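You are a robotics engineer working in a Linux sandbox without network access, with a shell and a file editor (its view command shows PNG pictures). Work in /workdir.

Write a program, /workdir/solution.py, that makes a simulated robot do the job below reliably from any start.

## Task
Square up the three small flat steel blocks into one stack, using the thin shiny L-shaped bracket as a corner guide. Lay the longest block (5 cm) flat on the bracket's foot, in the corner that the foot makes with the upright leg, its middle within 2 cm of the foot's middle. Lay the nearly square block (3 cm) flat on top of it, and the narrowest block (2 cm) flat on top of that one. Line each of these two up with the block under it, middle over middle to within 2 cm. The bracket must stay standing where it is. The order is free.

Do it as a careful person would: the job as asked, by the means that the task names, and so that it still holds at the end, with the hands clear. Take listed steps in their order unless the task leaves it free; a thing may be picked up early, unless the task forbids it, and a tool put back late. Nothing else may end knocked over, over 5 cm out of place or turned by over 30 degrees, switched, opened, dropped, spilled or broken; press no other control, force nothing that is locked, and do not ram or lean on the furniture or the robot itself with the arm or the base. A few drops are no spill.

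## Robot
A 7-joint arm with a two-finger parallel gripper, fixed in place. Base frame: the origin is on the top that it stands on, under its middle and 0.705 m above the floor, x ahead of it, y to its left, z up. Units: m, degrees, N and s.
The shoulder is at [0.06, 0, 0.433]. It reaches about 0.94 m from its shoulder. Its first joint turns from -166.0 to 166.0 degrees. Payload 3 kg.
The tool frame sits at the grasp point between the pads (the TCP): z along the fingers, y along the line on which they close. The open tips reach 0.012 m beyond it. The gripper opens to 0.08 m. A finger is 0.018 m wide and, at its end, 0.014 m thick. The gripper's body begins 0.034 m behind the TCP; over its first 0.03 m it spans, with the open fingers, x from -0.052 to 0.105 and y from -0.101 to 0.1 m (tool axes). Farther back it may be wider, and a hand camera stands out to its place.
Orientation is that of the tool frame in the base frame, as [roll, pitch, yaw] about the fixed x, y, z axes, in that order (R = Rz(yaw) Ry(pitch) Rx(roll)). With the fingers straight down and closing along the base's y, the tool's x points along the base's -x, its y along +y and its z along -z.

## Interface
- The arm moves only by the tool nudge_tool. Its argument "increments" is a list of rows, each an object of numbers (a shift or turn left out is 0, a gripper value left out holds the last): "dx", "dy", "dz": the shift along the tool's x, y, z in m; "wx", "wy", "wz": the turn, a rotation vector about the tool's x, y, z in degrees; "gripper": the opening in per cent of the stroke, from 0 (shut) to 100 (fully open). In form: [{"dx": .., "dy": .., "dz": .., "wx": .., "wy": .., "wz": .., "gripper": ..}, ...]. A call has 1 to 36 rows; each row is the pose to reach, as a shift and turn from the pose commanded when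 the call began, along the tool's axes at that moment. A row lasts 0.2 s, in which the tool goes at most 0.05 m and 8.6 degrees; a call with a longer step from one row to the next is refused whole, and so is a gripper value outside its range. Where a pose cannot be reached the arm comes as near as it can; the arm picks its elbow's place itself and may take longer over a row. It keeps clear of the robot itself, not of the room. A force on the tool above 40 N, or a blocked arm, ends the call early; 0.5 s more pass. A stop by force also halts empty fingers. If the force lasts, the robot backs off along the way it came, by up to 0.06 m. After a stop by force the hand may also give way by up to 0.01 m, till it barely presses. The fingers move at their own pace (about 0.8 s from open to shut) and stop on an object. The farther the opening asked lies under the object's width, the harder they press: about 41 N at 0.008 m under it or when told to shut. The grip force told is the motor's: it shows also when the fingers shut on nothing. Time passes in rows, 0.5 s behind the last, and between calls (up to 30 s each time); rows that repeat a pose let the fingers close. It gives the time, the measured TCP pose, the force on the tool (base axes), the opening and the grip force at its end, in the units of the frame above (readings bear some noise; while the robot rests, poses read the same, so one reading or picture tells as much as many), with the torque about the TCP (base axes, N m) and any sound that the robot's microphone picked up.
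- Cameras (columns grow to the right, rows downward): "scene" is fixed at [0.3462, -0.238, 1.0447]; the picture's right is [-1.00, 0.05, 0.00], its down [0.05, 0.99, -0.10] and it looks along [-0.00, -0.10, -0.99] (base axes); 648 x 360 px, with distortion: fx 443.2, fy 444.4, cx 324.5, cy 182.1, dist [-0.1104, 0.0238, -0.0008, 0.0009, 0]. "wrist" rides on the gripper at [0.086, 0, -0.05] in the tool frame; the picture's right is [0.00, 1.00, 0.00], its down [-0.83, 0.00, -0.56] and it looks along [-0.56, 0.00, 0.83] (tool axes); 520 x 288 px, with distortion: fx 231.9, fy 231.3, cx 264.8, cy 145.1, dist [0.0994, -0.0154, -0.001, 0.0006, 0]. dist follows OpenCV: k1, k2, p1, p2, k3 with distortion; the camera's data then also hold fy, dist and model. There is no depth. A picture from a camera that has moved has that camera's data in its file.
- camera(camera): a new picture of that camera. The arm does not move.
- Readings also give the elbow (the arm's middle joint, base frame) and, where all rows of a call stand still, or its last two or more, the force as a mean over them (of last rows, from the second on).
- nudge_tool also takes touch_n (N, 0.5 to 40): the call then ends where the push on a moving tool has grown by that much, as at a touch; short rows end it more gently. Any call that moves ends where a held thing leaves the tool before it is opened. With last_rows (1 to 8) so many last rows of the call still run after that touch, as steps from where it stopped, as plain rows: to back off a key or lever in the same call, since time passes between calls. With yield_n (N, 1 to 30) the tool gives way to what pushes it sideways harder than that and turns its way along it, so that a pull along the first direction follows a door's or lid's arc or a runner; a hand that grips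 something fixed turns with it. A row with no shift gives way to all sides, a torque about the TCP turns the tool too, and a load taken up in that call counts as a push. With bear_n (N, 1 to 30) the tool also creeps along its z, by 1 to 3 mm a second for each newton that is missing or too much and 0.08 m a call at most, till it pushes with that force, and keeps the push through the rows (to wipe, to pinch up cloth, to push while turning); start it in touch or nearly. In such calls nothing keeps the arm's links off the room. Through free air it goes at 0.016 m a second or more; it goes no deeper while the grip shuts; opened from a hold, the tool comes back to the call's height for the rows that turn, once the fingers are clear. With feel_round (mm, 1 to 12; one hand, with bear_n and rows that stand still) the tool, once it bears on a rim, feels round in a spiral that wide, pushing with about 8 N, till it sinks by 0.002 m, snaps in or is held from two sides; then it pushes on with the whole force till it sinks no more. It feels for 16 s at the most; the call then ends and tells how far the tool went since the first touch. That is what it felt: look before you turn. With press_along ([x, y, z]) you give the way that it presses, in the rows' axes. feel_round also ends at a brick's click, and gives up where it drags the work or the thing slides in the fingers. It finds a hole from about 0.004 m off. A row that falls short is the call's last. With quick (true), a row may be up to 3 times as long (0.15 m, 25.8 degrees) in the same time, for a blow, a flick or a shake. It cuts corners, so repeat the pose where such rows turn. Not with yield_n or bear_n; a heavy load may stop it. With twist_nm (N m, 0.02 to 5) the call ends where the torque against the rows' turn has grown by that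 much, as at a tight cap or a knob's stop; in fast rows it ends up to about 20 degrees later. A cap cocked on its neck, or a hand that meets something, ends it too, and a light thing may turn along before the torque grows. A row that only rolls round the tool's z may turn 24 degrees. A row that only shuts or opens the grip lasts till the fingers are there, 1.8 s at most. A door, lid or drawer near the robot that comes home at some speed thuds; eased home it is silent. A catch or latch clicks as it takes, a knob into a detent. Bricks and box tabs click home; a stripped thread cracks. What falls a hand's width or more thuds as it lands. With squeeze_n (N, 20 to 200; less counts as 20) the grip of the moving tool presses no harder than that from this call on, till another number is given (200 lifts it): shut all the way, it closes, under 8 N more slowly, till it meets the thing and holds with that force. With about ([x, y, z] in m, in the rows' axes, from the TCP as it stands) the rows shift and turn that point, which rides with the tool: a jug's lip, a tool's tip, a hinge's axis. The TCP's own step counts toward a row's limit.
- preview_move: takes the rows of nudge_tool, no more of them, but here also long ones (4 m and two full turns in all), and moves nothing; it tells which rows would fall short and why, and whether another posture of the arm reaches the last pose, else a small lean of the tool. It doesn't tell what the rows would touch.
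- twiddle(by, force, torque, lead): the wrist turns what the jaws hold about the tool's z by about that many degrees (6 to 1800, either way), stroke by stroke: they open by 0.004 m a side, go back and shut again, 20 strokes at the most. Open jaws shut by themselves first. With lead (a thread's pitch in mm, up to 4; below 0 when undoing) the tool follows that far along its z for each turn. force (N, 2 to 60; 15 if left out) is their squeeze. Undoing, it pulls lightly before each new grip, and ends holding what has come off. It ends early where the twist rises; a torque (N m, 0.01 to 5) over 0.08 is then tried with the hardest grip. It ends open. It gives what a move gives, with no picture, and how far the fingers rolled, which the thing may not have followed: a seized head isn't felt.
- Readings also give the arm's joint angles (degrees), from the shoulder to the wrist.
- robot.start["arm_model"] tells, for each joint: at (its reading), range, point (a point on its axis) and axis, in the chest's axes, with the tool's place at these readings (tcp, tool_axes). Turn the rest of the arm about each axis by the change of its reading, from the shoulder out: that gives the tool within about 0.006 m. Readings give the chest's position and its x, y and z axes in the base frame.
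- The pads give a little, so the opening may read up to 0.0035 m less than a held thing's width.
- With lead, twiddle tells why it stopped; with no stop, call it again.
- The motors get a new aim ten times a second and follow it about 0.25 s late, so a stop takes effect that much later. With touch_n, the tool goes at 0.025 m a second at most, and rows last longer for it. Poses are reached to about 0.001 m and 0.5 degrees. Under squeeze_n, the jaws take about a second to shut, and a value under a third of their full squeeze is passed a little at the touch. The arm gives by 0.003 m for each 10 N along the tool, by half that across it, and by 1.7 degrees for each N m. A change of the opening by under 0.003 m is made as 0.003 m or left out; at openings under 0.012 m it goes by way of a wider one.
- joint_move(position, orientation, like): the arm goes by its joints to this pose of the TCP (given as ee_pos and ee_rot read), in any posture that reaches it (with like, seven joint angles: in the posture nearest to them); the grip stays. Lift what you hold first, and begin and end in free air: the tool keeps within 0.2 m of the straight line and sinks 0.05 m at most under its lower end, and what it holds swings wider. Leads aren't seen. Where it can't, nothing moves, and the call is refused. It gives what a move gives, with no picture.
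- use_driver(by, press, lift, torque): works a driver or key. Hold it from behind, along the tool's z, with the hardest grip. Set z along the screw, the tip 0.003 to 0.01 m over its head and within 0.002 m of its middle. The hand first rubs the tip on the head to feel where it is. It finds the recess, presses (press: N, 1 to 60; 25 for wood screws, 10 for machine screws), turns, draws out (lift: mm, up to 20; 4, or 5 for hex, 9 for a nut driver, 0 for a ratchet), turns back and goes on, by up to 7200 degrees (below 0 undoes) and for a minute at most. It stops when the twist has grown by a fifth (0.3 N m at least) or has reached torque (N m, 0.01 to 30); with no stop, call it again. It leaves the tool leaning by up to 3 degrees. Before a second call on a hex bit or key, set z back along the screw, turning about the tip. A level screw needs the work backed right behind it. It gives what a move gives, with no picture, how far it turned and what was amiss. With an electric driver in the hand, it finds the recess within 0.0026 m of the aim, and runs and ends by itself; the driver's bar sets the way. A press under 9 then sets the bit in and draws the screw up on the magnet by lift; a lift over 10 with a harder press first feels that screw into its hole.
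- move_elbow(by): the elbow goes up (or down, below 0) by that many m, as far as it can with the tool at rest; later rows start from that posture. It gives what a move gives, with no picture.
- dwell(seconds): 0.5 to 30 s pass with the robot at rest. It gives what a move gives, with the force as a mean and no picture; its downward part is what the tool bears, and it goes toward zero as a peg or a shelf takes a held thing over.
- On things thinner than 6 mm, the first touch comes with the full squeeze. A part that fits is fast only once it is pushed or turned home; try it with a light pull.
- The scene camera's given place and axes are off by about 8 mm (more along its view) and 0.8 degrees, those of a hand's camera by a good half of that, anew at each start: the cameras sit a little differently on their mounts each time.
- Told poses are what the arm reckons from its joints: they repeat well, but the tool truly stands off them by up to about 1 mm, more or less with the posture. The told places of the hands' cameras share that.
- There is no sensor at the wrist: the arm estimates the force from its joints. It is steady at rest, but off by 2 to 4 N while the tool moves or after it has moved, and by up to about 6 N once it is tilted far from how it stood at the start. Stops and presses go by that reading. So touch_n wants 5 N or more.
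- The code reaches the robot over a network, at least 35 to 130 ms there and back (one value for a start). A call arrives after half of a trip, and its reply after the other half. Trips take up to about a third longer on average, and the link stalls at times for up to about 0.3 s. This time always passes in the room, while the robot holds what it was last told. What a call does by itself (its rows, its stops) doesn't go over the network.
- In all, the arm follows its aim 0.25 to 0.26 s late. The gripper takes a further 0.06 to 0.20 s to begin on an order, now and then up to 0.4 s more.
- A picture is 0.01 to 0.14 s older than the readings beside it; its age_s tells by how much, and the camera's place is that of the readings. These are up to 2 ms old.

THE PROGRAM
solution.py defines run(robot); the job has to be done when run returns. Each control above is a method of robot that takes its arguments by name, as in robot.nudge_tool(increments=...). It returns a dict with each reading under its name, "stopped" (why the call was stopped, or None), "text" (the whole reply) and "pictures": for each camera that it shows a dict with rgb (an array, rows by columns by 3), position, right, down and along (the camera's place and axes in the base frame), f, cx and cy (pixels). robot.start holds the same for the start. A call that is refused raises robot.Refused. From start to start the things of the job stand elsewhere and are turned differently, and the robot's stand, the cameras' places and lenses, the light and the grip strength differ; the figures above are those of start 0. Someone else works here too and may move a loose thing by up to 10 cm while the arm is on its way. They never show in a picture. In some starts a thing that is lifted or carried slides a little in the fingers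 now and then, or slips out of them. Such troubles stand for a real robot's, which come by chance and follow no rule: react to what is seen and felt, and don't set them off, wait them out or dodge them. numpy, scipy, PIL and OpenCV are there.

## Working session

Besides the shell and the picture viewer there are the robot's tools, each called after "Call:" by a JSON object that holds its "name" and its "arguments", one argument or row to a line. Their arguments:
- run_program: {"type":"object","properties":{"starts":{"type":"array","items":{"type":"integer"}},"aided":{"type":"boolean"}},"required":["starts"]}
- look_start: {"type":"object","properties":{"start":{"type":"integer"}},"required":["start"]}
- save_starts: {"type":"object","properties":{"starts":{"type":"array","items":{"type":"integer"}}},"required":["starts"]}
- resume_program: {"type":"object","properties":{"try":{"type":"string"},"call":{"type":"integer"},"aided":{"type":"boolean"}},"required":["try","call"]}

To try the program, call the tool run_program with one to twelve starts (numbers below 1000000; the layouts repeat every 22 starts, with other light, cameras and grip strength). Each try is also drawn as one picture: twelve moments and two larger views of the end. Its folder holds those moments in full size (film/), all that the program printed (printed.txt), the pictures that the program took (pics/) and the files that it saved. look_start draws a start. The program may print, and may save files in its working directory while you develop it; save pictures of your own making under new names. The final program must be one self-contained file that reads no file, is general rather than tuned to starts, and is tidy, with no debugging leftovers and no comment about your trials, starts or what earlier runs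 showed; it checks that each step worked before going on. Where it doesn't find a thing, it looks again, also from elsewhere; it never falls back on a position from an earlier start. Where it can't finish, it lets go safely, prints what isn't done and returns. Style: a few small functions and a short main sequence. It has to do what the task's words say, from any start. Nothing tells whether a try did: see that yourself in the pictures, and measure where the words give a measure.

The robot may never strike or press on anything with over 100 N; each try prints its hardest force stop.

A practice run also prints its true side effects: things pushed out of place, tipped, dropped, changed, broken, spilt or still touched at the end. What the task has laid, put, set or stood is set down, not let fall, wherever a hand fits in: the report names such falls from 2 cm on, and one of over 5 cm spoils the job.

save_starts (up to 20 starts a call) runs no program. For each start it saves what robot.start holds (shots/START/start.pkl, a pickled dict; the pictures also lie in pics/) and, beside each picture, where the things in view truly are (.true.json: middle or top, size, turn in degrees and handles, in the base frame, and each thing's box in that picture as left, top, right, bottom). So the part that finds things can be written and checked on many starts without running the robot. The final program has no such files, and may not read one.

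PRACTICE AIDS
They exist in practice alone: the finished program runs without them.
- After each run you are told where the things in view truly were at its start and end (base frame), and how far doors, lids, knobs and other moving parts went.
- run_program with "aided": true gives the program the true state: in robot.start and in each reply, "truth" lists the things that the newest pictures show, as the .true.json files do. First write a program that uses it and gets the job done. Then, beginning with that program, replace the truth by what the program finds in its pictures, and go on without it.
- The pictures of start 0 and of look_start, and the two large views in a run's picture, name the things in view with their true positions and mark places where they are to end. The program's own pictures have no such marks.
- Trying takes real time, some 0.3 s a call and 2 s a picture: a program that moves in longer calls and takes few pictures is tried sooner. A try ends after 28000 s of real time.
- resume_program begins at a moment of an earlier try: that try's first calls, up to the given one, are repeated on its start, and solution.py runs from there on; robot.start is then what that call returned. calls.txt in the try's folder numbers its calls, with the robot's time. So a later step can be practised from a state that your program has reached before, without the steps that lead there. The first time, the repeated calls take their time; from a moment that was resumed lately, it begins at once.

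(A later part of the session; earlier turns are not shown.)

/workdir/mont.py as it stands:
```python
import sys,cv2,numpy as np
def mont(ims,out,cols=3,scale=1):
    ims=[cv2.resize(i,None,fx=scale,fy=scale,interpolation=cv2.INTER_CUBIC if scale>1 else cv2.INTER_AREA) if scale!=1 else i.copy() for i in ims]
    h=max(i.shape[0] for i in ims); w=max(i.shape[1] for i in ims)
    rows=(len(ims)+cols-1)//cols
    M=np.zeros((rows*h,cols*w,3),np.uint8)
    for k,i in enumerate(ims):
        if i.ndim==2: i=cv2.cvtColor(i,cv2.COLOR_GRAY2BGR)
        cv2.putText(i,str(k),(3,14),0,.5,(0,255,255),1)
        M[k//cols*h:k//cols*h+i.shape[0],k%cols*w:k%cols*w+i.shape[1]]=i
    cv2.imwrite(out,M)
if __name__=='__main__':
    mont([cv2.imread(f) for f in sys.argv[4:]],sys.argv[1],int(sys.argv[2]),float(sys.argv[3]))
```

View /tmp/a.png

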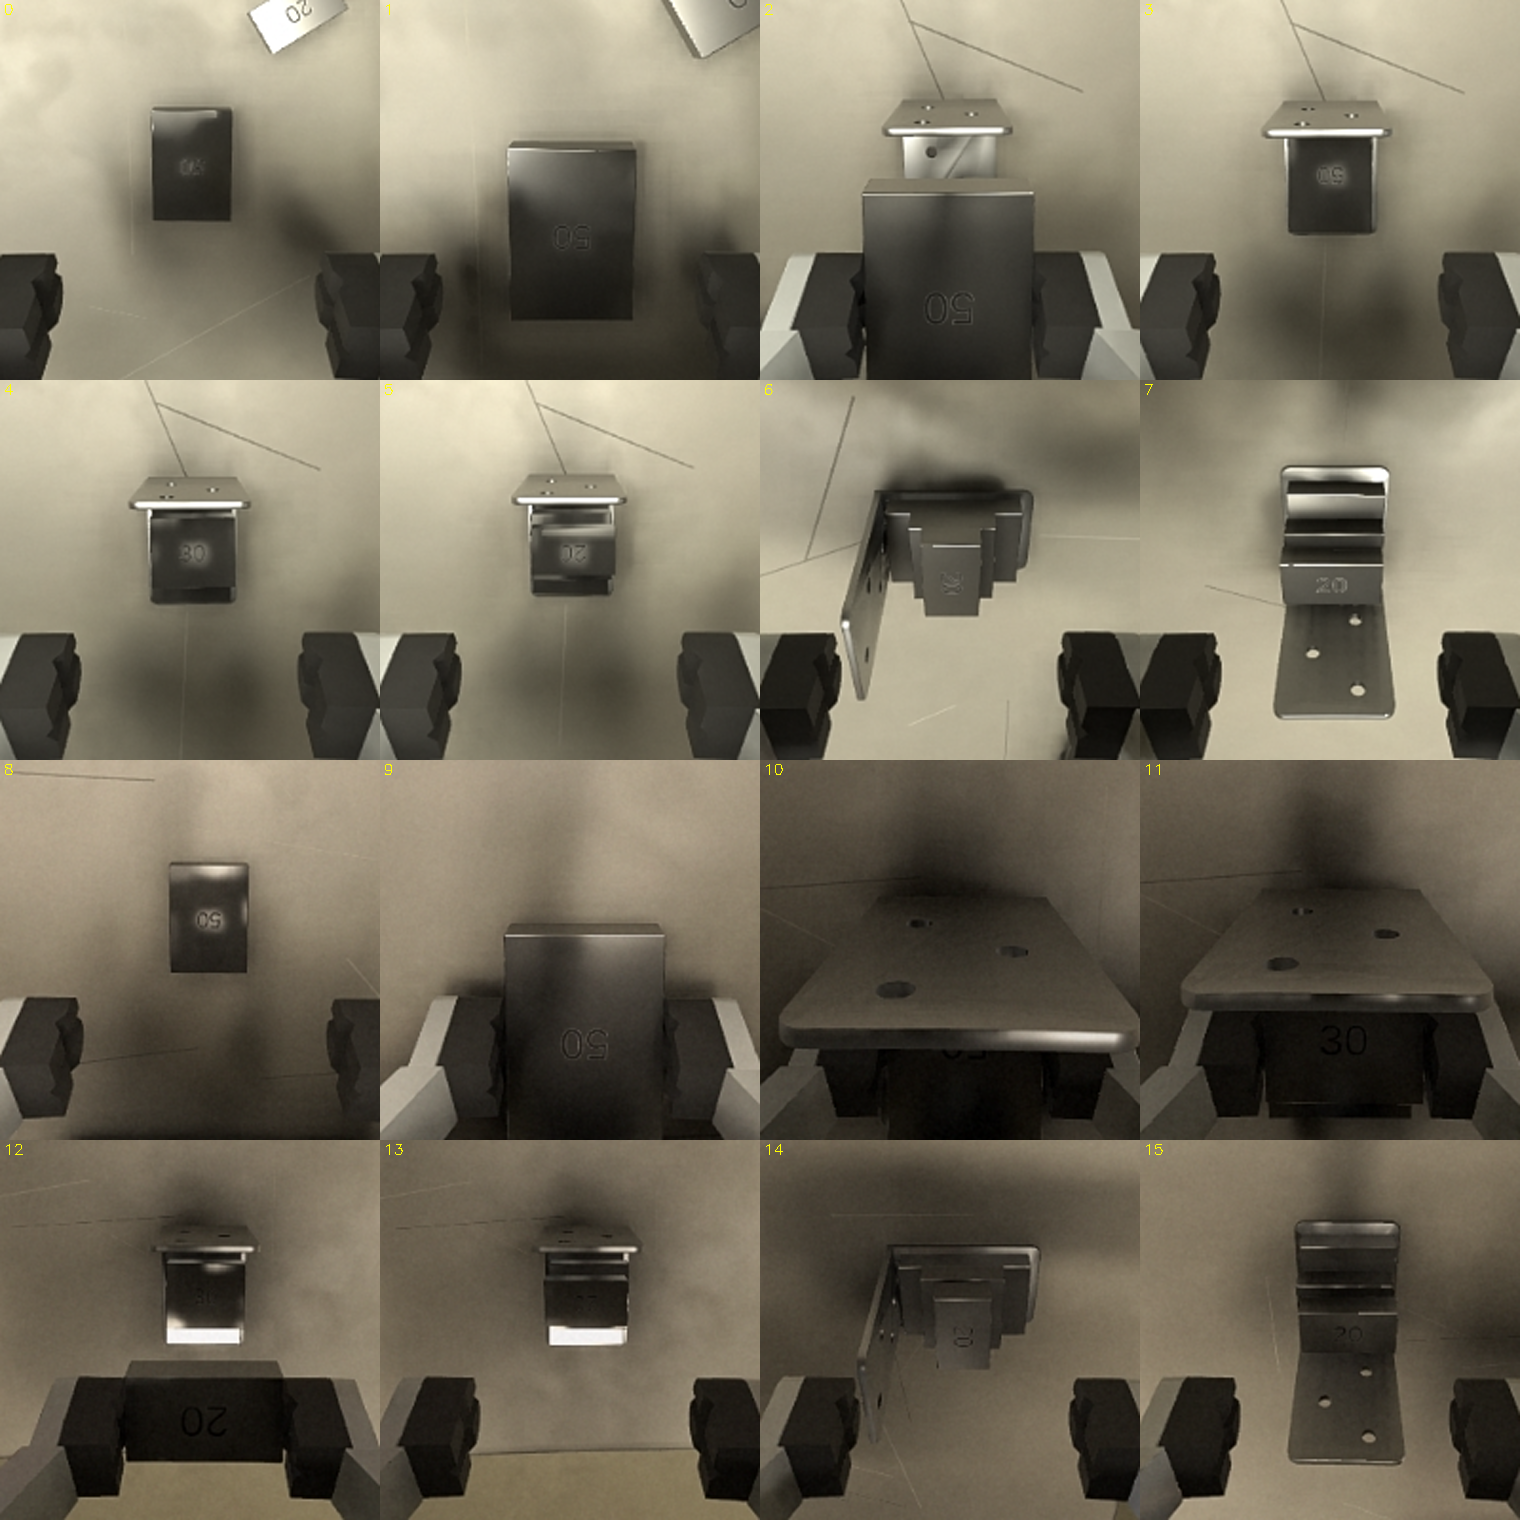

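```bash
cd /workdir; cat > dev/p1_motion.py <<'E'
import cv2
import numpy as np
from scipy import ndimage, optimize
from scipy.spatial.transform import Rotation

HOVER = 0.105


# ---------------------------------------------------------------- geometry

def frame(position, axes=np.eye(3)):
    pose = np.eye(4)
    pose[:3, :3], pose[:3, 3] = axes, position
    return pose


def shift(x=0.0, y=0.0, z=0.0):
    return frame([x, y, z])


def turn(axis, degrees):
    return frame([0, 0, 0], Rotation.from_euler(axis, degrees, degrees=True).as_matrix())


def tool_pose(position, heading, lean):
    """Fingers down, camera side toward heading; a positive lean raises the camera."""
    return frame(position) @ turn("z", heading) @ turn("x", 180) @ turn("y", lean)


def heading_of(pose):
    return np.degrees(np.arctan2(pose[..., 0, 1], -pose[..., 1, 1]))


def at_height(pose, z):
    return shift(z=z - pose[2, 3]) @ pose


def apply(pose, points):
    return points @ np.swapaxes(pose[..., :3, :3], -1, -2) + pose[..., None, :3, 3]


def wrap(degrees, period=360):
    return (degrees + period / 2) % period - period / 2


def read_pose(reply):
    return frame(reply["ee_pos"], Rotation.from_euler("xyz", reply["ee_rot"], degrees=True).as_matrix())


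# ---------------------------------------------------------------- arm

class Setback(Exception):
    """A step did not go as planned."""


class Chain:
    """Kinematics of the arm, for many postures at once."""

    def __init__(self, start):
        model = start["arm_model"]
        self.at = np.radians(model["at"])
        self.low, self.high = np.radians(model["range"]).T
        self.point = np.array(model["point"]) + start["chest position"]
        self.axis = np.array(model["axis"]) / np.linalg.norm(model["axis"], axis=1)[:, None]
        self.home = frame(np.add(model["tcp"], start["chest position"]), read_pose(start)[:3, :3])

    def forward(self, joints):
        """Tool poses, and the axis and a point of each joint."""
        pose, axes, points = np.tile(np.eye(4), (len(joints), 1, 1)), [], []
        for angle, axis, point in zip((joints - self.at).T, self.axis, self.point):
            axes.append(pose[:, :3, :3] @ axis)
            points.append(pose[:, :3, :3] @ point + pose[:, :3, 3])
            pose[:, :3, :3] = pose[:, :3, :3] @ Rotation.from_rotvec(angle[:, None] * axis).as_matrix()
            pose[:, :3, 3] = points[-1] - pose[:, :3, :3] @ point
        return pose @ self.home, np.stack(axes, 1), np.stack(points, 1)

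    def azimuth(self, poses):
        return np.degrees(np.arctan2(poses[..., 1, 3] - self.point[0, 1], poses[..., 0, 3] - self.point[0, 0]))

    def solve(self, poses, joints=None):
        """Elbow-up postures for the poses, and whether each one is reached."""
        low, high = self.low + 0.04, self.high - 0.04
        if joints is None:
            joints = np.tile([0.0, 35, 0, 115, 0, 30, 0], (len(poses), 1))
            joints[:, 0] = self.azimuth(poses)
            joints[:, 6] = wrap(joints[:, 0] - heading_of(poses) + 225) - 45
            joints = np.clip(np.radians(joints), low + 0.1, high - 0.1)
        for step in range(60):
            now, axes, points = self.forward(joints)
            twist = Rotation.from_matrix(poses[:, :3, :3] @ now[:, :3, :3].transpose(0, 2, 1)).as_rotvec()
            error = np.c_[poses[:, :3, 3] - now[:, :3, 3], 0.15 * twist]
            jacobian = np.concatenate([np.cross(axes, now[:, None, :3, 3] - points), 0.15 * axes], 2)
            room = np.clip(np.minimum(joints - low, high - joints) / 0.2, 0.02, 1)
            weighted, jacobian = jacobian * room[..., None], jacobian.transpose(0, 2, 1)
            inverse = weighted @ np.linalg.inv(jacobian @ weighted + 5e-5 * np.eye(6))
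            pull = 0.3 * (np.clip(joints, low + 0.25, high - 0.25) - joints) - joints * [0, 0, 0.15, 0, 0.08, 0, 0]
            pull = pull[..., None] * (step < 40)
            move = (pull + inverse @ (error[..., None] - jacobian @ pull))[..., 0]
            joints = np.clip(joints + move / np.maximum(1, np.abs(move).max(1) / 0.25)[:, None], low, high)
        return joints, np.linalg.norm(error, axis=1) < 5e-4


class Arm:
    """Moves the arm, keeps its commanded pose and raises a Setback when a move is cut short."""

    def __init__(self, robot):
        self.robot, self.chain = robot, Chain(robot.start)
        self.reply, self.pose = robot.start, read_pose(robot.start)

    def call(self, control, goal, **arguments):
        try:
            self.reply = control(**arguments)
        except self.robot.Refused as refusal:
            raise Setback(f"a move was refused: {refusal}") from None
        measured = read_pose(self.reply)
        arrived = not self.reply["stopped"] and np.linalg.norm((measured - goal)[:3, 3]) < 0.004
        self.pose = goal if arrived else measured
        if not arrived:
            raise Setback(self.reply["stopped"] or "the arm fell short")

    def glide(self, goal, speed=0.1, **options):
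        """A straight move."""
        change = np.linalg.inv(self.pose) @ goal
        change = np.r_[change[:3, 3], Rotation.from_matrix(change[:3, :3]).as_rotvec(degrees=True)]
        count = int(min(35, 1 + max(np.linalg.norm(change[:3]) / (0.2 * speed), np.linalg.norm(change[3:]) / 5)))
        rows = [dict(zip(("dx", "dy", "dz", "wx", "wy", "wz"), (change * min(1, row / count)).tolist()))
                for row in range(1, count + 2)]
        self.call(self.robot.nudge_tool, goal, increments=rows, **options)

    def grip(self, opening):
        self.call(self.robot.nudge_tool, self.pose, increments=[{"gripper": min(100, opening / 0.0008)}])

    def rise(self):
        if self.pose[2, 3] < HOVER - 0.005:
            self.glide(at_height(self.pose, HOVER))

    def travel(self, goal, posture):
        """Goes over the things, in short joint moves along a straight line, to a pose in free air."""
        self.rise()
        joints = np.radians(self.reply["joint angles"])
        ends = np.array([self.pose, goal])
        headings, leans = heading_of(ends), np.degrees(np.arcsin(ends[:, 2, 0]))
        spin = np.diff(self.chain.azimuth(ends))[0] - np.degrees(posture - joints)[[4, 6]].sum() * 1.0
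        headings[1] = headings[0] + spin + wrap(headings[1] - headings[0] - spin)
        count = int(1 + max(np.linalg.norm((goal - self.pose)[:3, 3]) / 0.2, abs(np.diff(headings)[0]) / 50))
        stops = np.array([tool_pose(*stop) for stop in zip(
            *(np.linspace(a, b, count + 1) for a, b in (ends[:, :3, 3], headings, leans)))])
        postures, _ = self.chain.solve(stops, np.linspace(joints, posture, count + 1))
        for stop, like in [*zip(self.chain.forward(postures)[0][1:-1], postures[1:-1]), (goal, posture)]:
            self.call(self.robot.joint_move, stop, position=stop[:3, 3].tolist(), like=np.degrees(like).tolist(),
                      orientation=Rotation.from_matrix(stop[:3, :3]).as_euler("xyz", degrees=True).tolist())
E
cat dev/p1_motion.py > solution.py; cat >> solution.py <<'E'

import pickle
def run(robot):
    A=Arm(robot); log=[]
    t={th['name']:th for th in robot.start['truth']}
    def pic(tag):
        r=robot.camera(camera='wrist'); t.update({th['name']:th for th in r['truth']})
        log.append(dict(tag=tag,pic=r['pictures']['wrist'],truth=r['truth'],cmd=A.pose.copy(),reply={k:v for k,v in A.reply.items() if k not in('truth','pictures')}))
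    def look(tag,point,headings,lean,z):
        Ts=[]
        for h in headings:
            T=tool_pose([0,0,z],h,lean); cam=apply(T,np.array([[.086,0,-.05]]))[0]; d=T[:3,:3]@[-.56,0,.83]
            hit=cam-d*cam[2]/d[2]; Ts.append(shift(point[0]-hit[0],point[1]-hit[1])@T)
        q,ok=A.chain.solve(np.array(Ts))
        for T,qq,o in zip(Ts,q,ok):
            if not o: continue
            try: A.travel(T,qq)
            except Setback as e: print(tag,'setback',e,T[:3,3].round(3),heading_of(T),np.degrees(qq).round()); continue
            pic(tag); return True
        print(tag,'no pose')
    names=['angle bracket','50 mm gauge block','30 mm gauge block','20 mm gauge block']
    for n in names:
        c=t[n]['centre']; az=np.degrees(np.arctan2(c[1],c[0]-.06))
        look('high '+n,c,az+180+np.array([0,45,-45,90,-90,180]),0,.19)
    b=t[names[0]]
    for h,l in ((0,0),(90,0),(270,0),(180,25)):
        look('cal',b['centre'],b['yaw']+h+np.array([0,30,-30]),l,HOVER)
    for n in names[1:]:
        k=t[n]
        look('hover '+n,k['centre'],k['yaw']+np.array([0,180,90,270]),25,HOVER)
    pickle.dump(log,open('log.pkl','wb'))
E
```

```text
(no output)
```

Call:
{"name": "run_program", "arguments": {
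  "starts": [0,1,2,3,5,6,7,8,9,10,13,14],
  "aided": true
}}

```text
start 0: the program ran to its end; ended at 60 s after 44 calls; force stops 0; side effects: none; picture: runs/007_start0/film.png
truly, at the start (base frame, m): 50 mm gauge block middle [0.68, -0.544, 0.005], turned 167.0 degrees; angle bracket middle [0.555, -0.475, 0.03], turned -156.0 degrees; 30 mm gauge block middle [0.352, -0.261, 0.005], turned -154.0 degrees; 20 mm gauge block middle [0.184, -0.307, 0.005], turned 30.0 degrees
truly, at the end (base frame, m): 50 mm gauge block middle [0.68, -0.544, 0.005], turned 167.0 degrees; angle bracket middle [0.523, -0.467, 0.03], turned -165.0 degrees; 30 mm gauge block middle [0.352, -0.261, 0.005], turned -154.0 degrees; 20 mm gauge block middle [0.184, -0.307, 0.005], turned 30.0 degrees; scanner power key middle [0.218, 0.062, 0.07], slid to -0.0 (shut 0.0, open 0.002); scanner scan key middle [0.247, 0.09, 0.07], slid to -0.0 (shut 0.0, open 0.002); lens shutter middle [0.412, 0.022, 0.037], slid to 0.0 (shut 0.0, open 0.034)
truly, parts that move: turntable switch slides from 0 (shut) to 18 (open) mm: 0 at the start, 0 to 0 on the way, 0 at the end; turntable plate turns from 0 (shut) to 360 (open) degrees: 0 at the start, 0 to 0 on the way, 0 at the end; lens shutter slides from 0 (shut) to 34 (open) mm: 0 at the start, 0 to 0 on the way, 0 at the end; scanner power key slides from 0 (shut) to 2 (open) mm: -0 at the start, -0 to -0 on the way, -0 at the end; scanner scan key slides from 0 (shut) to 2 (open) mm: -0 at the start, -0 to -0 on the way, -0 at the end

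start 1: the program ran to its end; ended at 41 s after 36 calls; force stops 0; side effects: none; picture: runs/007_start1/film.png
truly, at the start (base frame, m): 50 mm gauge block middle [0.807, 0.007, 0.005], turned 62.0 degrees; angle bracket middle [0.735, -0.007, 0.03], turned 118.0 degrees; 30 mm gauge block middle [0.617, 0.078, 0.005], turned 134.0 degrees; 20 mm gauge block middle [0.467, -0.062, 0.005], turned -125.0 degrees; lens shutter middle [0.376, 0.307, 0.037], slid to 0.0 (shut 0.0, open 0.034); turntable plate middle [0.72, 0.33, 0.037], turned to 0.0 degrees (shut 0.0, open 360.0); scanning turntable middle [0.72, 0.315, 0.015], turned 0.0 degrees; turntable switch middle [0.786, 0.208, 0.039], slid to 0.0 (shut 0.0, open 0.018); red scanner panel middle [0.251, 0.32, 0.05], turned 0.0 degrees; battery latch middle [0.206, 0.405, 0.106], turned to 0.0 degrees (shut 0.0, open 90.0); battery pack middle [0.206, 0.425, 0.084], turned 0.0 degrees
truly, at the end (base frame, m): 50 mm gauge block middle [0.807, 0.007, 0.005], turned 62.0 degrees; angle bracket middle [0.735, -0.007, 0.03], turned 118.0 degrees; 30 mm gauge block middle [0.617, 0.078, 0.005], turned 134.0 degrees; 20 mm gauge block middle [0.467, -0.062, 0.005], turned -125.0 degrees; scanner power key middle [0.211, 0.198, 0.07], slid to -0.0 (shut 0.0, open 0.002); lens shutter middle [0.376, 0.307, 0.037], slid to 0.0 (shut 0.0, open 0.034); scanner scan key middle [0.211, 0.238, 0.07], slid to -0.0 (shut 0.0, open 0.002); turntable switch middle [0.786, 0.208, 0.039], slid to 0.0 (shut 0.0, open 0.018); red scanner panel middle [0.251, 0.32, 0.05], turned 0.0 degrees; scanning turntable middle [0.72, 0.315, 0.015], turned 0.0 degrees; turntable plate middle [0.72, 0.33, 0.037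], turned to 0.0 degrees (shut 0.0, open 360.0)
truly, parts that move: lens shutter slides from 0 (shut) to 34 (open) mm: 0 at the start, 0 to 0 on the way, 0 at the end; turntable plate turns from 0 (shut) to 360 (open) degrees: 0 at the start, 0 to 0 on the way, 0 at the end; turntable switch slides from 0 (shut) to 18 (open) mm: 0 at the start, 0 to 0 on the way, 0 at the end; battery latch turns from 0 (shut) to 90 (open) degrees: 0 at the start, 0 to 0 on the way, 0 at the end; scanner power key slides from 0 (shut) to 2 (open) mm: -0 at the start, -0 to -0 on the way, -0 at the end; scanner scan key slides from 0 (shut) to 2 (open) mm: -0 at the start, -0 to -0 on the way, -0 at the end

start 2: the program ran to its end; ended at 53 s after 41 calls; force stops 0; side effects: none; picture: runs/007_start2/film.png
truly, at the start (base frame, m): 50 mm gauge block middle [0.823, -0.013, 0.005], turned 30.0 degrees; angle bracket middle [0.53, -0.078, 0.03], turned 121.0 degrees; 30 mm gauge block middle [0.315, 0.074, 0.005], turned 121.0 degrees; 20 mm gauge block middle [0.714, -0.048, 0.005], turned 84.0 degrees
truly, at the end (base frame, m): 50 mm gauge block middle [0.823, -0.013, 0.005], turned 30.0 degrees; angle bracket middle [0.53, -0.078, 0.03], turned 121.0 degrees; 30 mm gauge block middle [0.315, 0.074, 0.005], turned 121.0 degrees; 20 mm gauge block middle [0.658, -0.067, 0.005], turned 81.0 degrees; lens shutter middle [0.476, 0.307, 0.037], slid to 0.0 (shut 0.0, open 0.034); scanning turntable middle [0.82, 0.315, 0.015], turned 0.0 degrees
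truly, parts that move: scanner power key slides from 0 (shut) to 2 (open) mm: -0 at the start, -0 to -0 on the way, -0 at the end; scanner scan key slides from 0 (shut) to 2 (open) mm: -0 at the start, -0 to -0 on the way, -0 at the end; lens shutter slides from 0 (shut) to 34 (open) mm: 0 at the start, 0 to 0 on the way, 0 at the end; turntable plate turns from 0 (shut) to 360 (open) degrees: 0 at the start, 0 to 0 on the way, 0 at the end; turntable switch slides from 0 (shut) to 18 (open) mm: 0 at the start, 0 to 0 on the way, 0 at the end; battery latch turns from 0 (shut) to 90 (open) degrees: 0 at the start, 0 to 0 on the way, 0 at the end

start 3: the program ran to its end; ended at 59 s after 43 calls; force stops 0; side effects: none; picture: runs/007_start3/film.png
truly, at the start (base frame, m): 50 mm gauge block middle [0.594, 0.054, 0.005], turned -108.0 degrees; angle bracket middle [0.662, -0.062, 0.03], turned 158.0 degrees; 30 mm gauge block middle [0.283, -0.079, 0.005], turned 94.0 degrees; 20 mm gauge block middle [0.325, 0.015, 0.005], turned -171.0 degrees; lens shutter middle [0.376, 0.307, 0.037], slid to 0.0 (shut 0.0, open 0.034); red scanner panel middle [0.251, 0.32, 0.05], turned 0.0 degrees; turntable plate middle [0.72, 0.33, 0.037], turned to 0.0 degrees (shut 0.0, open 360.0); scanner scan key middle [0.211, 0.238, 0.07], slid to -0.0 (shut 0.0, open 0.002); scanning turntable middle [0.72, 0.315, 0.015], turned 0.0 degrees; scanner power key middle [0.211, 0.198, 0.07], slid to -0.0 (shut 0.0, open 0.002); battery latch middle [0.206, 0.405, 0.106], turned to 0.0 degrees (shut 0.0, open 90.0); battery pack middle [0.206, 0.425, 0.084], turned 0.0 degrees; bright steel bracket middle [0.55, 0.56, 0.02], turned 0.0 degrees; turntable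 switch middle [0.786, 0.208, 0.039], slid to 0.0 (shut 0.0, open 0.018); matting spray trigger middle [0.53, 0.699, 0.18], turned to -0.0 degrees (shut 0.0, open 20.0)
truly, at the end (base frame, m): 50 mm gauge block middle [0.594, 0.054, 0.005], turned -108.0 degrees; angle bracket middle [0.662, -0.062, 0.03], turned 158.0 degrees; 30 mm gauge block middle [0.283, -0.079, 0.005], turned 94.0 degrees; 20 mm gauge block middle [0.325, 0.015, 0.005], turned -171.0 degrees; red scanner panel middle [0.251, 0.32, 0.05], turned 0.0 degrees
truly, parts that move: lens shutter slides from 0 (shut) to 34 (open) mm: 0 at the start, 0 to 0 on the way, 0 at the end; turntable plate turns from 0 (shut) to 360 (open) degrees: 0 at the start, 0 to 0 on the way, 0 at the end; scanner scan key slides from 0 (shut) to 2 (open) mm: -0 at the start, -0 to -0 on the way, -0 at the end; scanner power key slides from 0 (shut) to 2 (open) mm: -0 at the start, -0 to -0 on the way, -0 at the end; battery latch turns from 0 (shut) to 90 (open) degrees: 0 at the start, 0 to 0 on the way, 0 at the end; turntable switch slides from 0 (shut) to 18 (open) mm: 0 at the start, 0 to 0 on the way, 0 at the end; matting spray trigger turns from 0 (shut) to 20 (open) degrees: -0 at the start, -0 to -0 on the way, -0 at the end

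start 5: the program ran to its end; ended at 57 s after 42 calls; force stops 0; side effects: none; picture: runs/007_start5/film.png
truly, at the start (base frame, m): 50 mm gauge block middle [0.777, -0.116, 0.005], turned -164.0 degrees; angle bracket middle [0.771, 0.111, 0.03], turned 110.0 degrees; 30 mm gauge block middle [0.655, 0.109, 0.005], turned 72.0 degrees; 20 mm gauge block middle [0.415, -0.057, 0.005], turned 8.0 degrees; scanner power key middle [0.261, 0.198, 0.07], slid to -0.0 (shut 0.0, open 0.002)
truly, at the end (base frame, m): 50 mm gauge block middle [0.777, -0.116, 0.005], turned -164.0 degrees; angle bracket middle [0.771, 0.111, 0.03], turned 110.0 degrees; 30 mm gauge block middle [0.655, 0.109, 0.005], turned 72.0 degrees; 20 mm gauge block middle [0.415, -0.057, 0.005], turned 8.0 degrees; scanner power key middle [0.261, 0.198, 0.07], slid to -0.0 (shut 0.0, open 0.002); scanner scan key middle [0.261, 0.238, 0.07], slid to -0.0 (shut 0.0, open 0.002); lens shutter middle [0.426, 0.307, 0.037], slid to 0.0 (shut 0.0, open 0.034); red scanner panel middle [0.301, 0.32, 0.05], turned 0.0 degrees
truly, parts that move: scanner power key slides from 0 (shut) to 2 (open) mm: -0 at the start, -0 to -0 on the way, -0 at the end; turntable switch slides from 0 (shut) to 18 (open) mm: 0 at the start, 0 to 0 on the way, 0 at the end; lens shutter slides from 0 (shut) to 34 (open) mm: 0 at the start, 0 to 0 on the way, 0 at the end; turntable plate turns from 0 (shut) to 360 (open) degrees: 0 at the start, 0 to 0 on the way, 0 at the end; scanner scan key slides from 0 (shut) to 2 (open) mm: -0 at the start, -0 to -0 on the way, -0 at the end

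start 6: the program ran to its end; ended at 72 s after 52 calls; force stops 0; side effects: none; picture: runs/007_start6/film.png
truly, at the start (base frame, m): 50 mm gauge block middle [0.82, 0.002, 0.005], turned 66.0 degrees; angle bracket middle [0.566, 0.009, 0.03], turned 162.0 degrees; 30 mm gauge block middle [0.65, -0.122, 0.005], turned -6.0 degrees; 20 mm gauge block middle [0.404, -0.093, 0.005], turned 118.0 degrees; lens shutter middle [0.426, 0.307, 0.037], slid to 0.0 (shut 0.0, open 0.034); red scanner panel middle [0.301, 0.32, 0.05], turned 0.0 degrees; battery latch middle [0.256, 0.405, 0.106], turned to 0.0 degrees (shut 0.0, open 90.0); scanner scan key middle [0.261, 0.238, 0.07], slid to -0.0 (shut 0.0, open 0.002); scanner power key middle [0.261, 0.198, 0.07], slid to -0.0 (shut 0.0, open 0.002); battery pack middle [0.256, 0.425, 0.084], turned 0.0 degrees; turntable plate middle [0.77, 0.33, 0.037], turned to 0.0 degrees (shut 0.0, open 360.0); bright steel bracket middle [0.6, 0.56, 0.02], turned 0.0 degrees; scanning turntable middle [0.77, 0.315, 0.015], turned 0.0 degrees; calibration block middle [0.47, 0.67, 0.045], turned 8.0 degrees; turntable switch middle [0.836, 0.208, 0.039], slid to 0.0 (shut 0.0, open 0.018)
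truly, at the end (base frame, m): 50 mm gauge block middle [0.82, 0.002, 0.005], turned 66.0 degrees; angle bracket middle [0.566, 0.009, 0.03], turned 162.0 degrees; 30 mm gauge block middle [0.65, -0.122, 0.005], turned -6.0 degrees; 20 mm gauge block middle [0.404, -0.093, 0.005], turned 118.0 degrees; scanner power key middle [0.261, 0.198, 0.07], slid to -0.0 (shut 0.0, open 0.002); scanner scan key middle [0.261, 0.238, 0.07], slid to -0.0 (shut 0.0, open 0.002); lens shutter middle [0.426, 0.307, 0.037], slid to 0.0 (shut 0.0, open 0.034)
truly, parts that move: lens shutter slides from 0 (shut) to 34 (open) mm: 0 at the start, 0 to 0 on the way, 0 at the end; battery latch turns from 0 (shut) to 90 (open) degrees: 0 at the start, 0 to 0 on the way, 0 at the end; scanner scan key slides from 0 (shut) to 2 (open) mm: -0 at the start, -0 to -0 on the way, -0 at the end; scanner power key slides from 0 (shut) to 2 (open) mm: -0 at the start, -0 to -0 on the way, -0 at the end; turntable plate turns from 0 (shut) to 360 (open) degrees: 0 at the start, 0 to 0 on the way, 0 at the end; turntable switch slides from 0 (shut) to 18 (open) mm: 0 at the start, 0 to 0 on the way, 0 at the end
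high 20 mm gauge block setback a move was refused: it found no way there; nothing moved [ 0.331 -0.073  0.19 ] 164.8717976573205 [ 47. -22. -81. 172. -63.  25.  42.]

start 7: the program ran to its end; ended at 76 s after 54 calls; force stops 0; side effects: none; picture: runs/007_start7/film.png
truly, at the start (base frame, m): 50 mm gauge block middle [0.776, -0.069, 0.005], turned 31.0 degrees; angle bracket middle [0.656, 0.117, 0.03], turned 33.0 degrees; 30 mm gauge block middle [0.296, 0.01, 0.005], turned 117.0 degrees; 20 mm gauge block middle [0.417, -0.096, 0.005], turned -76.0 degrees
truly, at the end (base frame, m): 50 mm gauge block middle [0.776, -0.069, 0.005], turned 31.0 degrees; angle bracket middle [0.656, 0.117, 0.03], turned 33.0 degrees; 30 mm gauge block middle [0.296, 0.01, 0.005], turned 117.0 degrees; 20 mm gauge block middle [0.417, -0.096, 0.005], turned -76.0 degrees; scanner power key middle [0.211, 0.198, 0.07], slid to -0.0 (shut 0.0, open 0.002); scanner scan key middle [0.211, 0.238, 0.07], slid to -0.0 (shut 0.0, open 0.002); lens shutter middle [0.376, 0.307, 0.037], slid to 0.0 (shut 0.0, open 0.034); red scanner panel middle [0.251, 0.32, 0.05], turned 0.0 degrees
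truly, parts that move: scanner power key slides from 0 (shut) to 2 (open) mm: -0 at the start, -0 to -0 on the way, -0 at the end; lens shutter slides from 0 (shut) to 34 (open) mm: 0 at the start, 0 to 0 on the way, 0 at the end; turntable switch slides from 0 (shut) to 18 (open) mm: 0 at the start, 0 to 0 on the way, 0 at the end; scanner scan key slides from 0 (shut) to 2 (open) mm: -0 at the start, -0 to -0 on the way, -0 at the end; turntable plate turns from 0 (shut) to 360 (open) degrees: 0 at the start, 0 to 0 on the way, 0 at the end; battery latch turns from 0 (shut) to 90 (open) degrees: 0 at the start, 0 to 0 on the way, 0 at the end

start 8: the program ran to its end; ended at 58 s after 44 calls; force stops 0; side effects: none; picture: runs/007_start8/film.png
truly, at the start (base frame, m): 50 mm gauge block middle [0.612, 0.554, 0.005], turned 135.0 degrees; angle bracket middle [0.511, 0.512, 0.03], turned 146.0 degrees; 30 mm gauge block middle [0.168, 0.291, 0.005], turned -45.0 degrees; 20 mm gauge block middle [0.205, 0.252, 0.005], turned -178.0 degrees; red scanner panel middle [-0.049, 0.403, 0.05], turned 45.0 degrees; scanner power key middle [0.009, 0.289, 0.07], slid to -0.0 (shut 0.0, open 0.002); scanner scan key middle [-0.019, 0.317, 0.07], slid to -0.0 (shut 0.0, open 0.002); battery latch middle [-0.141, 0.432, 0.106], turned to 0.0 degrees (shut 0.0, open 90.0); battery pack middle [-0.155, 0.446, 0.084], turned 45.0 degrees; turntable plate middle [0.276, 0.742, 0.037], turned to 0.0 degrees (shut 0.0, open 360.0); scanning turntable middle [0.287, 0.732, 0.015], turned 45.0 degrees; turntable switch middle [0.409, 0.703, 0.039], slid to 0.0 (shut 0.0, open 0.018); bright steel bracket middle [-0.007, 0.785, 0.02], turned 45.0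 degrees
truly, at the end (base frame, m): 50 mm gauge block middle [0.612, 0.554, 0.005], turned 135.0 degrees; angle bracket middle [0.511, 0.512, 0.03], turned 146.0 degrees; 30 mm gauge block middle [0.168, 0.291, 0.005], turned -45.0 degrees; 20 mm gauge block middle [0.205, 0.252, 0.005], turned -178.0 degrees; red scanner panel middle [-0.049, 0.403, 0.05], turned 45.0 degrees; battery pack middle [-0.155, 0.446, 0.084], turned 45.0 degrees
truly, parts that move: scanner power key slides from 0 (shut) to 2 (open) mm: -0 at the start, -0 to -0 on the way, -0 at the end; scanner scan key slides from 0 (shut) to 2 (open) mm: -0 at the start, -0 to -0 on the way, -0 at the end; battery latch turns from 0 (shut) to 90 (open) degrees: 0 at the start, 0 to 0 on the way, 0 at the end; turntable plate turns from 0 (shut) to 360 (open) degrees: 0 at the start, 0 to 0 on the way, 0 at the end; turntable switch slides from 0 (shut) to 18 (open) mm: 0 at the start, 0 to 0 on the way, 0 at the end; lens shutter slides from 0 (shut) to 34 (open) mm: 0 at the start, 0 to 0 on the way, 0 at the end

start 9: the program ran to its end; ended at 54 s after 40 calls; force stops 0; side effects: none; picture: runs/007_start9/film.png
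truly, at the start (base frame, m): 50 mm gauge block middle [0.828, -0.114, 0.005], turned 131.0 degrees; angle bracket middle [0.621, -0.002, 0.03], turned 40.0 degrees; 30 mm gauge block middle [0.284, 0.032, 0.005], turned -147.0 degrees; 20 mm gauge block middle [0.553, -0.027, 0.005], turned -50.0 degrees
truly, at the end (base frame, m): 50 mm gauge block middle [0.828, -0.114, 0.005], turned 131.0 degrees; angle bracket middle [0.621, -0.002, 0.03], turned 40.0 degrees; 20 mm gauge block middle [0.553, -0.027, 0.005], turned -50.0 degrees; turntable switch middle [0.786, 0.208, 0.039], slid to 0.0 (shut 0.0, open 0.018); lens shutter middle [0.376, 0.307, 0.037], slid to 0.0 (shut 0.0, open 0.034); scanning turntable middle [0.72, 0.315, 0.015], turned 0.0 degrees; turntable plate middle [0.72, 0.33, 0.037], turned to 0.0 degrees (shut 0.0, open 360.0); scanner scan key middle [0.211, 0.238, 0.07], slid to -0.0 (shut 0.0, open 0.002); red scanner panel middle [0.251, 0.32, 0.05], turned 0.0 degrees
truly, parts that move: scanner power key slides from 0 (shut) to 2 (open) mm: -0 at the start, -0 to -0 on the way, -0 at the end; turntable switch slides from 0 (shut) to 18 (open) mm: 0 at the start, 0 to 0 on the way, 0 at the end; lens shutter slides from 0 (shut) to 34 (open) mm: 0 at the start, 0 to 0 on the way, 0 at the end; turntable plate turns from 0 (shut) to 360 (open) degrees: 0 at the start, 0 to 0 on the way, 0 at the end; scanner scan key slides from 0 (shut) to 2 (open) mm: -0 at the start, -0 to -0 on the way, -0 at the end; battery latch turns from 0 (shut) to 90 (open) degrees: 0 at the start, 0 to 0 on the way, 0 at the end
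high 30 mm gauge block no pose

start 10: the program ran to its end; ended at 38 s after 32 calls; force stops 0; side effects: none; picture: runs/007_start10/film.png
truly, at the start (base frame, m): 50 mm gauge block middle [0.879, 0.004, 0.005], turned 111.0 degrees; angle bracket middle [0.735, 0.101, 0.03], turned 86.0 degrees; 30 mm gauge block middle [0.609, -0.084, 0.005], turned 158.0 degrees; 20 mm gauge block middle [0.511, 0.002, 0.005], turned -112.0 degrees; turntable switch middle [0.786, 0.208, 0.039], slid to 0.0 (shut 0.0, open 0.018); lens shutter middle [0.376, 0.307, 0.037], slid to 0.0 (shut 0.0, open 0.034); turntable plate middle [0.72, 0.33, 0.037], turned to 0.0 degrees (shut 0.0, open 360.0); scanning turntable middle [0.72, 0.315, 0.015], turned 0.0 degrees; red scanner panel middle [0.251, 0.32, 0.05], turned 0.0 degrees; primed door hinge half middle [0.91, 0.22, 0.029], turned 20.0 degrees
truly, at the end (base frame, m): 50 mm gauge block middle [0.879, 0.004, 0.005], turned 111.0 degrees; angle bracket middle [0.735, 0.101, 0.03], turned 86.0 degrees; 30 mm gauge block middle [0.609, -0.084, 0.005], turned 158.0 degrees; 20 mm gauge block middle [0.511, 0.002, 0.005], turned -112.0 degrees; lens shutter middle [0.376, 0.307, 0.037], slid to 0.0 (shut 0.0, open 0.034); turntable switch middle [0.786, 0.208, 0.039], slid to 0.0 (shut 0.0, open 0.018); scanning turntable middle [0.72, 0.315, 0.015], turned 0.0 degrees; turntable plate middle [0.72, 0.33, 0.037], turned to 0.0 degrees (shut 0.0, open 360.0); red scanner panel middle [0.251, 0.32, 0.05], turned 0.0 degrees; primed door hinge half middle [0.91, 0.22, 0.029], turned 20.0 degrees
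truly, parts that move: turntable switch slides from 0 (shut) to 18 (open) mm: 0 at the start, 0 to 0 on the way, 0 at the end; lens shutter slides from 0 (shut) to 34 (open) mm: 0 at the start, 0 to 0 on the way, 0 at the end; turntable plate turns from 0 (shut) to 360 (open) degrees: 0 at the start, 0 to 0 on the way, 0 at the end

start 13: the program ran to its end; ended at 61 s after 45 calls; force stops 0; side effects: none; picture: runs/007_start13/film.png
truly, at the start (base frame, m): 50 mm gauge block middle [0.879, 0.083, 0.005], turned 32.0 degrees; angle bracket middle [0.769, 0.047, 0.03], turned -147.0 degrees; 30 mm gauge block middle [0.421, 0.105, 0.005], turned 87.0 degrees; 20 mm gauge block middle [0.572, 0.078, 0.005], turned -126.0 degrees; battery latch middle [0.406, 0.405, 0.106], turned to 0.0 degrees (shut 0.0, open 90.0); battery pack middle [0.406, 0.425, 0.084], turned 0.0 degrees; scanner scan key middle [0.411, 0.238, 0.07], slid to -0.0 (shut 0.0, open 0.002); red scanner panel middle [0.451, 0.32, 0.05], turned 0.0 degrees; scanner power key middle [0.411, 0.198, 0.07], slid to -0.0 (shut 0.0, open 0.002); battery pack middle [0.352, 0.65, 0.047], turned 0.0 degrees; lens shutter middle [0.576, 0.307, 0.037], slid to 0.0 (shut 0.0, open 0.034); battery charger middle [0.37, 0.65, 0.02], turned 0.0 degrees
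truly, at the end (base frame, m): 50 mm gauge block middle [0.879, 0.083, 0.005], turned 32.0 degrees; angle bracket middle [0.769, 0.047, 0.03], turned -147.0 degrees; 30 mm gauge block middle [0.421, 0.105, 0.005], turned 87.0 degrees; 20 mm gauge block middle [0.572, 0.078, 0.005], turned -126.0 degrees; lens shutter middle [0.576, 0.307, 0.037], slid to 0.0 (shut 0.0, open 0.034); red scanner panel middle [0.451, 0.32, 0.05], turned 0.0 degrees; battery latch middle [0.406, 0.405, 0.106], turned to 0.0 degrees (shut 0.0, open 90.0); battery pack middle [0.406, 0.425, 0.084], turned 0.0 degrees; scanning turntable middle [0.92, 0.315, 0.015], turned 0.0 degrees; turntable plate middle [0.92, 0.33, 0.037], turned to 0.0 degrees (shut 0.0, open 360.0); turntable switch middle [0.986, 0.208, 0.039], slid to 0.0 (shut 0.0, open 0.018)
truly, parts that move: battery latch turns from 0 (shut) to 90 (open) degrees: 0 at the start, 0 to 0 on the way, 0 at the end; scanner scan key slides from 0 (shut) to 2 (open) mm: -0 at the start, -0 to -0 on the way, -0 at the end; scanner power key slides from 0 (shut) to 2 (open) mm: -0 at the start, -0 to -0 on the way, -0 at the end; lens shutter slides from 0 (shut) to 34 (open) mm: 0 at the start, 0 to 0 on the way, 0 at the end; turntable plate turns from 0 (shut) to 360 (open) degrees: 0 at the start, 0 to 0 on the way, 0 at the end; turntable switch slides from 0 (shut) to 18 (open) mm: 0 at the start, 0 to 0 on the way, 0 at the end

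start 14: the program ran to its end; ended at 63 s after 46 calls; force stops 0; side effects: none; picture: runs/007_start14/film.png
truly, at the start (base frame, m): 50 mm gauge block middle [0.624, -0.112, 0.005], turned 162.0 degrees; angle bracket middle [0.708, -0.094, 0.03], turned 164.0 degrees; 30 mm gauge block middle [0.619, 0.041, 0.005], turned 18.0 degrees; 20 mm gauge block middle [0.378, -0.081, 0.005], turned -157.0 degrees
truly, at the end (base frame, m): 50 mm gauge block middle [0.624, -0.112, 0.005], turned 162.0 degrees; angle bracket middle [0.708, -0.094, 0.03], turned 164.0 degrees; 30 mm gauge block middle [0.619, 0.041, 0.005], turned 18.0 degrees; 20 mm gauge block middle [0.378, -0.081, 0.005], turned -157.0 degrees; scanner power key middle [0.211, 0.198, 0.07], slid to -0.0 (shut 0.0, open 0.002); scanner scan key middle [0.211, 0.238, 0.07], slid to -0.0 (shut 0.0, open 0.002); lens shutter middle [0.376, 0.307, 0.037], slid to 0.0 (shut 0.0, open 0.034); red scanner panel middle [0.251, 0.32, 0.05], turned 0.0 degrees
truly, parts that move: turntable switch slides from 0 (shut) to 18 (open) mm: 0 at the start, 0 to 0 on the way, 0 at the end; turntable plate turns from 0 (shut) to 360 (open) degrees: 0 at the start, 0 to 0 on the way, 0 at the end; lens shutter slides from 0 (shut) to 34 (open) mm: 0 at the start, 0 to 0 on the way, 0 at the end; scanner power key slides from 0 (shut) to 2 (open) mm: -0 at the start, -0 to -0 on the way, -0 at the end; scanner scan key slides from 0 (shut) to 2 (open) mm: -0 at the start, -0 to -0 on the way, -0 at the end; battery latch turns from 0 (shut) to 90 (open) degrees: 0 at the start, 0 to 0 on the way, 0 at the end
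high 20 mm gauge block setback a move was refused: it found no way there; nothing moved [ 0.313 -0.12   0.19 ] -149.2903250818177 [ 37. -22. -82. 172. -64.  25. -14.]
```

```bash
cd /workdir; cat > dev/t2.py <<'E'
import pickle,glob,sys
exec(open('dev/p1_motion.py').read())
for st in (0,2):
    for e in pickle.load(open(f'runs/007_start{st}/log.pkl','rb')):
        print(e['tag'],e['reply']['t'],e['reply']['ee_pos'],[(th['name'][:2],th['centre'][:2]) for th in e['truth'] if 'gauge' in th['name'] or 'angle' in th['name']])
a=[];b=[]
for f in glob.glob('runs/007*/log.pkl'):
    for e in pickle.load(open(f,'rb')):
        p=e['pic']; C=frame(p['position'],np.c_[p['right'],p['down'],p['along']])
        for lst,T in((a,e['cmd']),(b,read_pose(e['reply']))):
            M=np.linalg.inv(T)@C; lst.append(np.r_[M[:3,3]*1000,np.degrees(Rotation.from_matrix(M[:3,:3]).as_rotvec())])
print(np.mean(a,0),np.std(a,0));print(np.mean(b,0),np.std(b,0))
from mont import mont
ims=[]
for st in (1,5,7,9,13,14):
    l=pickle.load(open(f'runs/007_start{st}/log.pkl','rb'))
    ims+=[e['pic']['rgb'][...,::-1] for e in l[:4]]
mont(ims,'/tmp/a.png',4,.75)
E
PYTHONPATH=. python3 dev/t2.py
```

```text
Traceback (most recent call last):
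  File "/workdir/dev/t2.py", line 2, in <module>
    exec(open('dev/p1_motion.py').read())
    ~~~~^^^^^^^^^^^^^^^^^^^^^^^^^^^^^^^^^
  File "<string>", line 1, in <module>
ModuleNotFoundError: No module named 'cv2'
```

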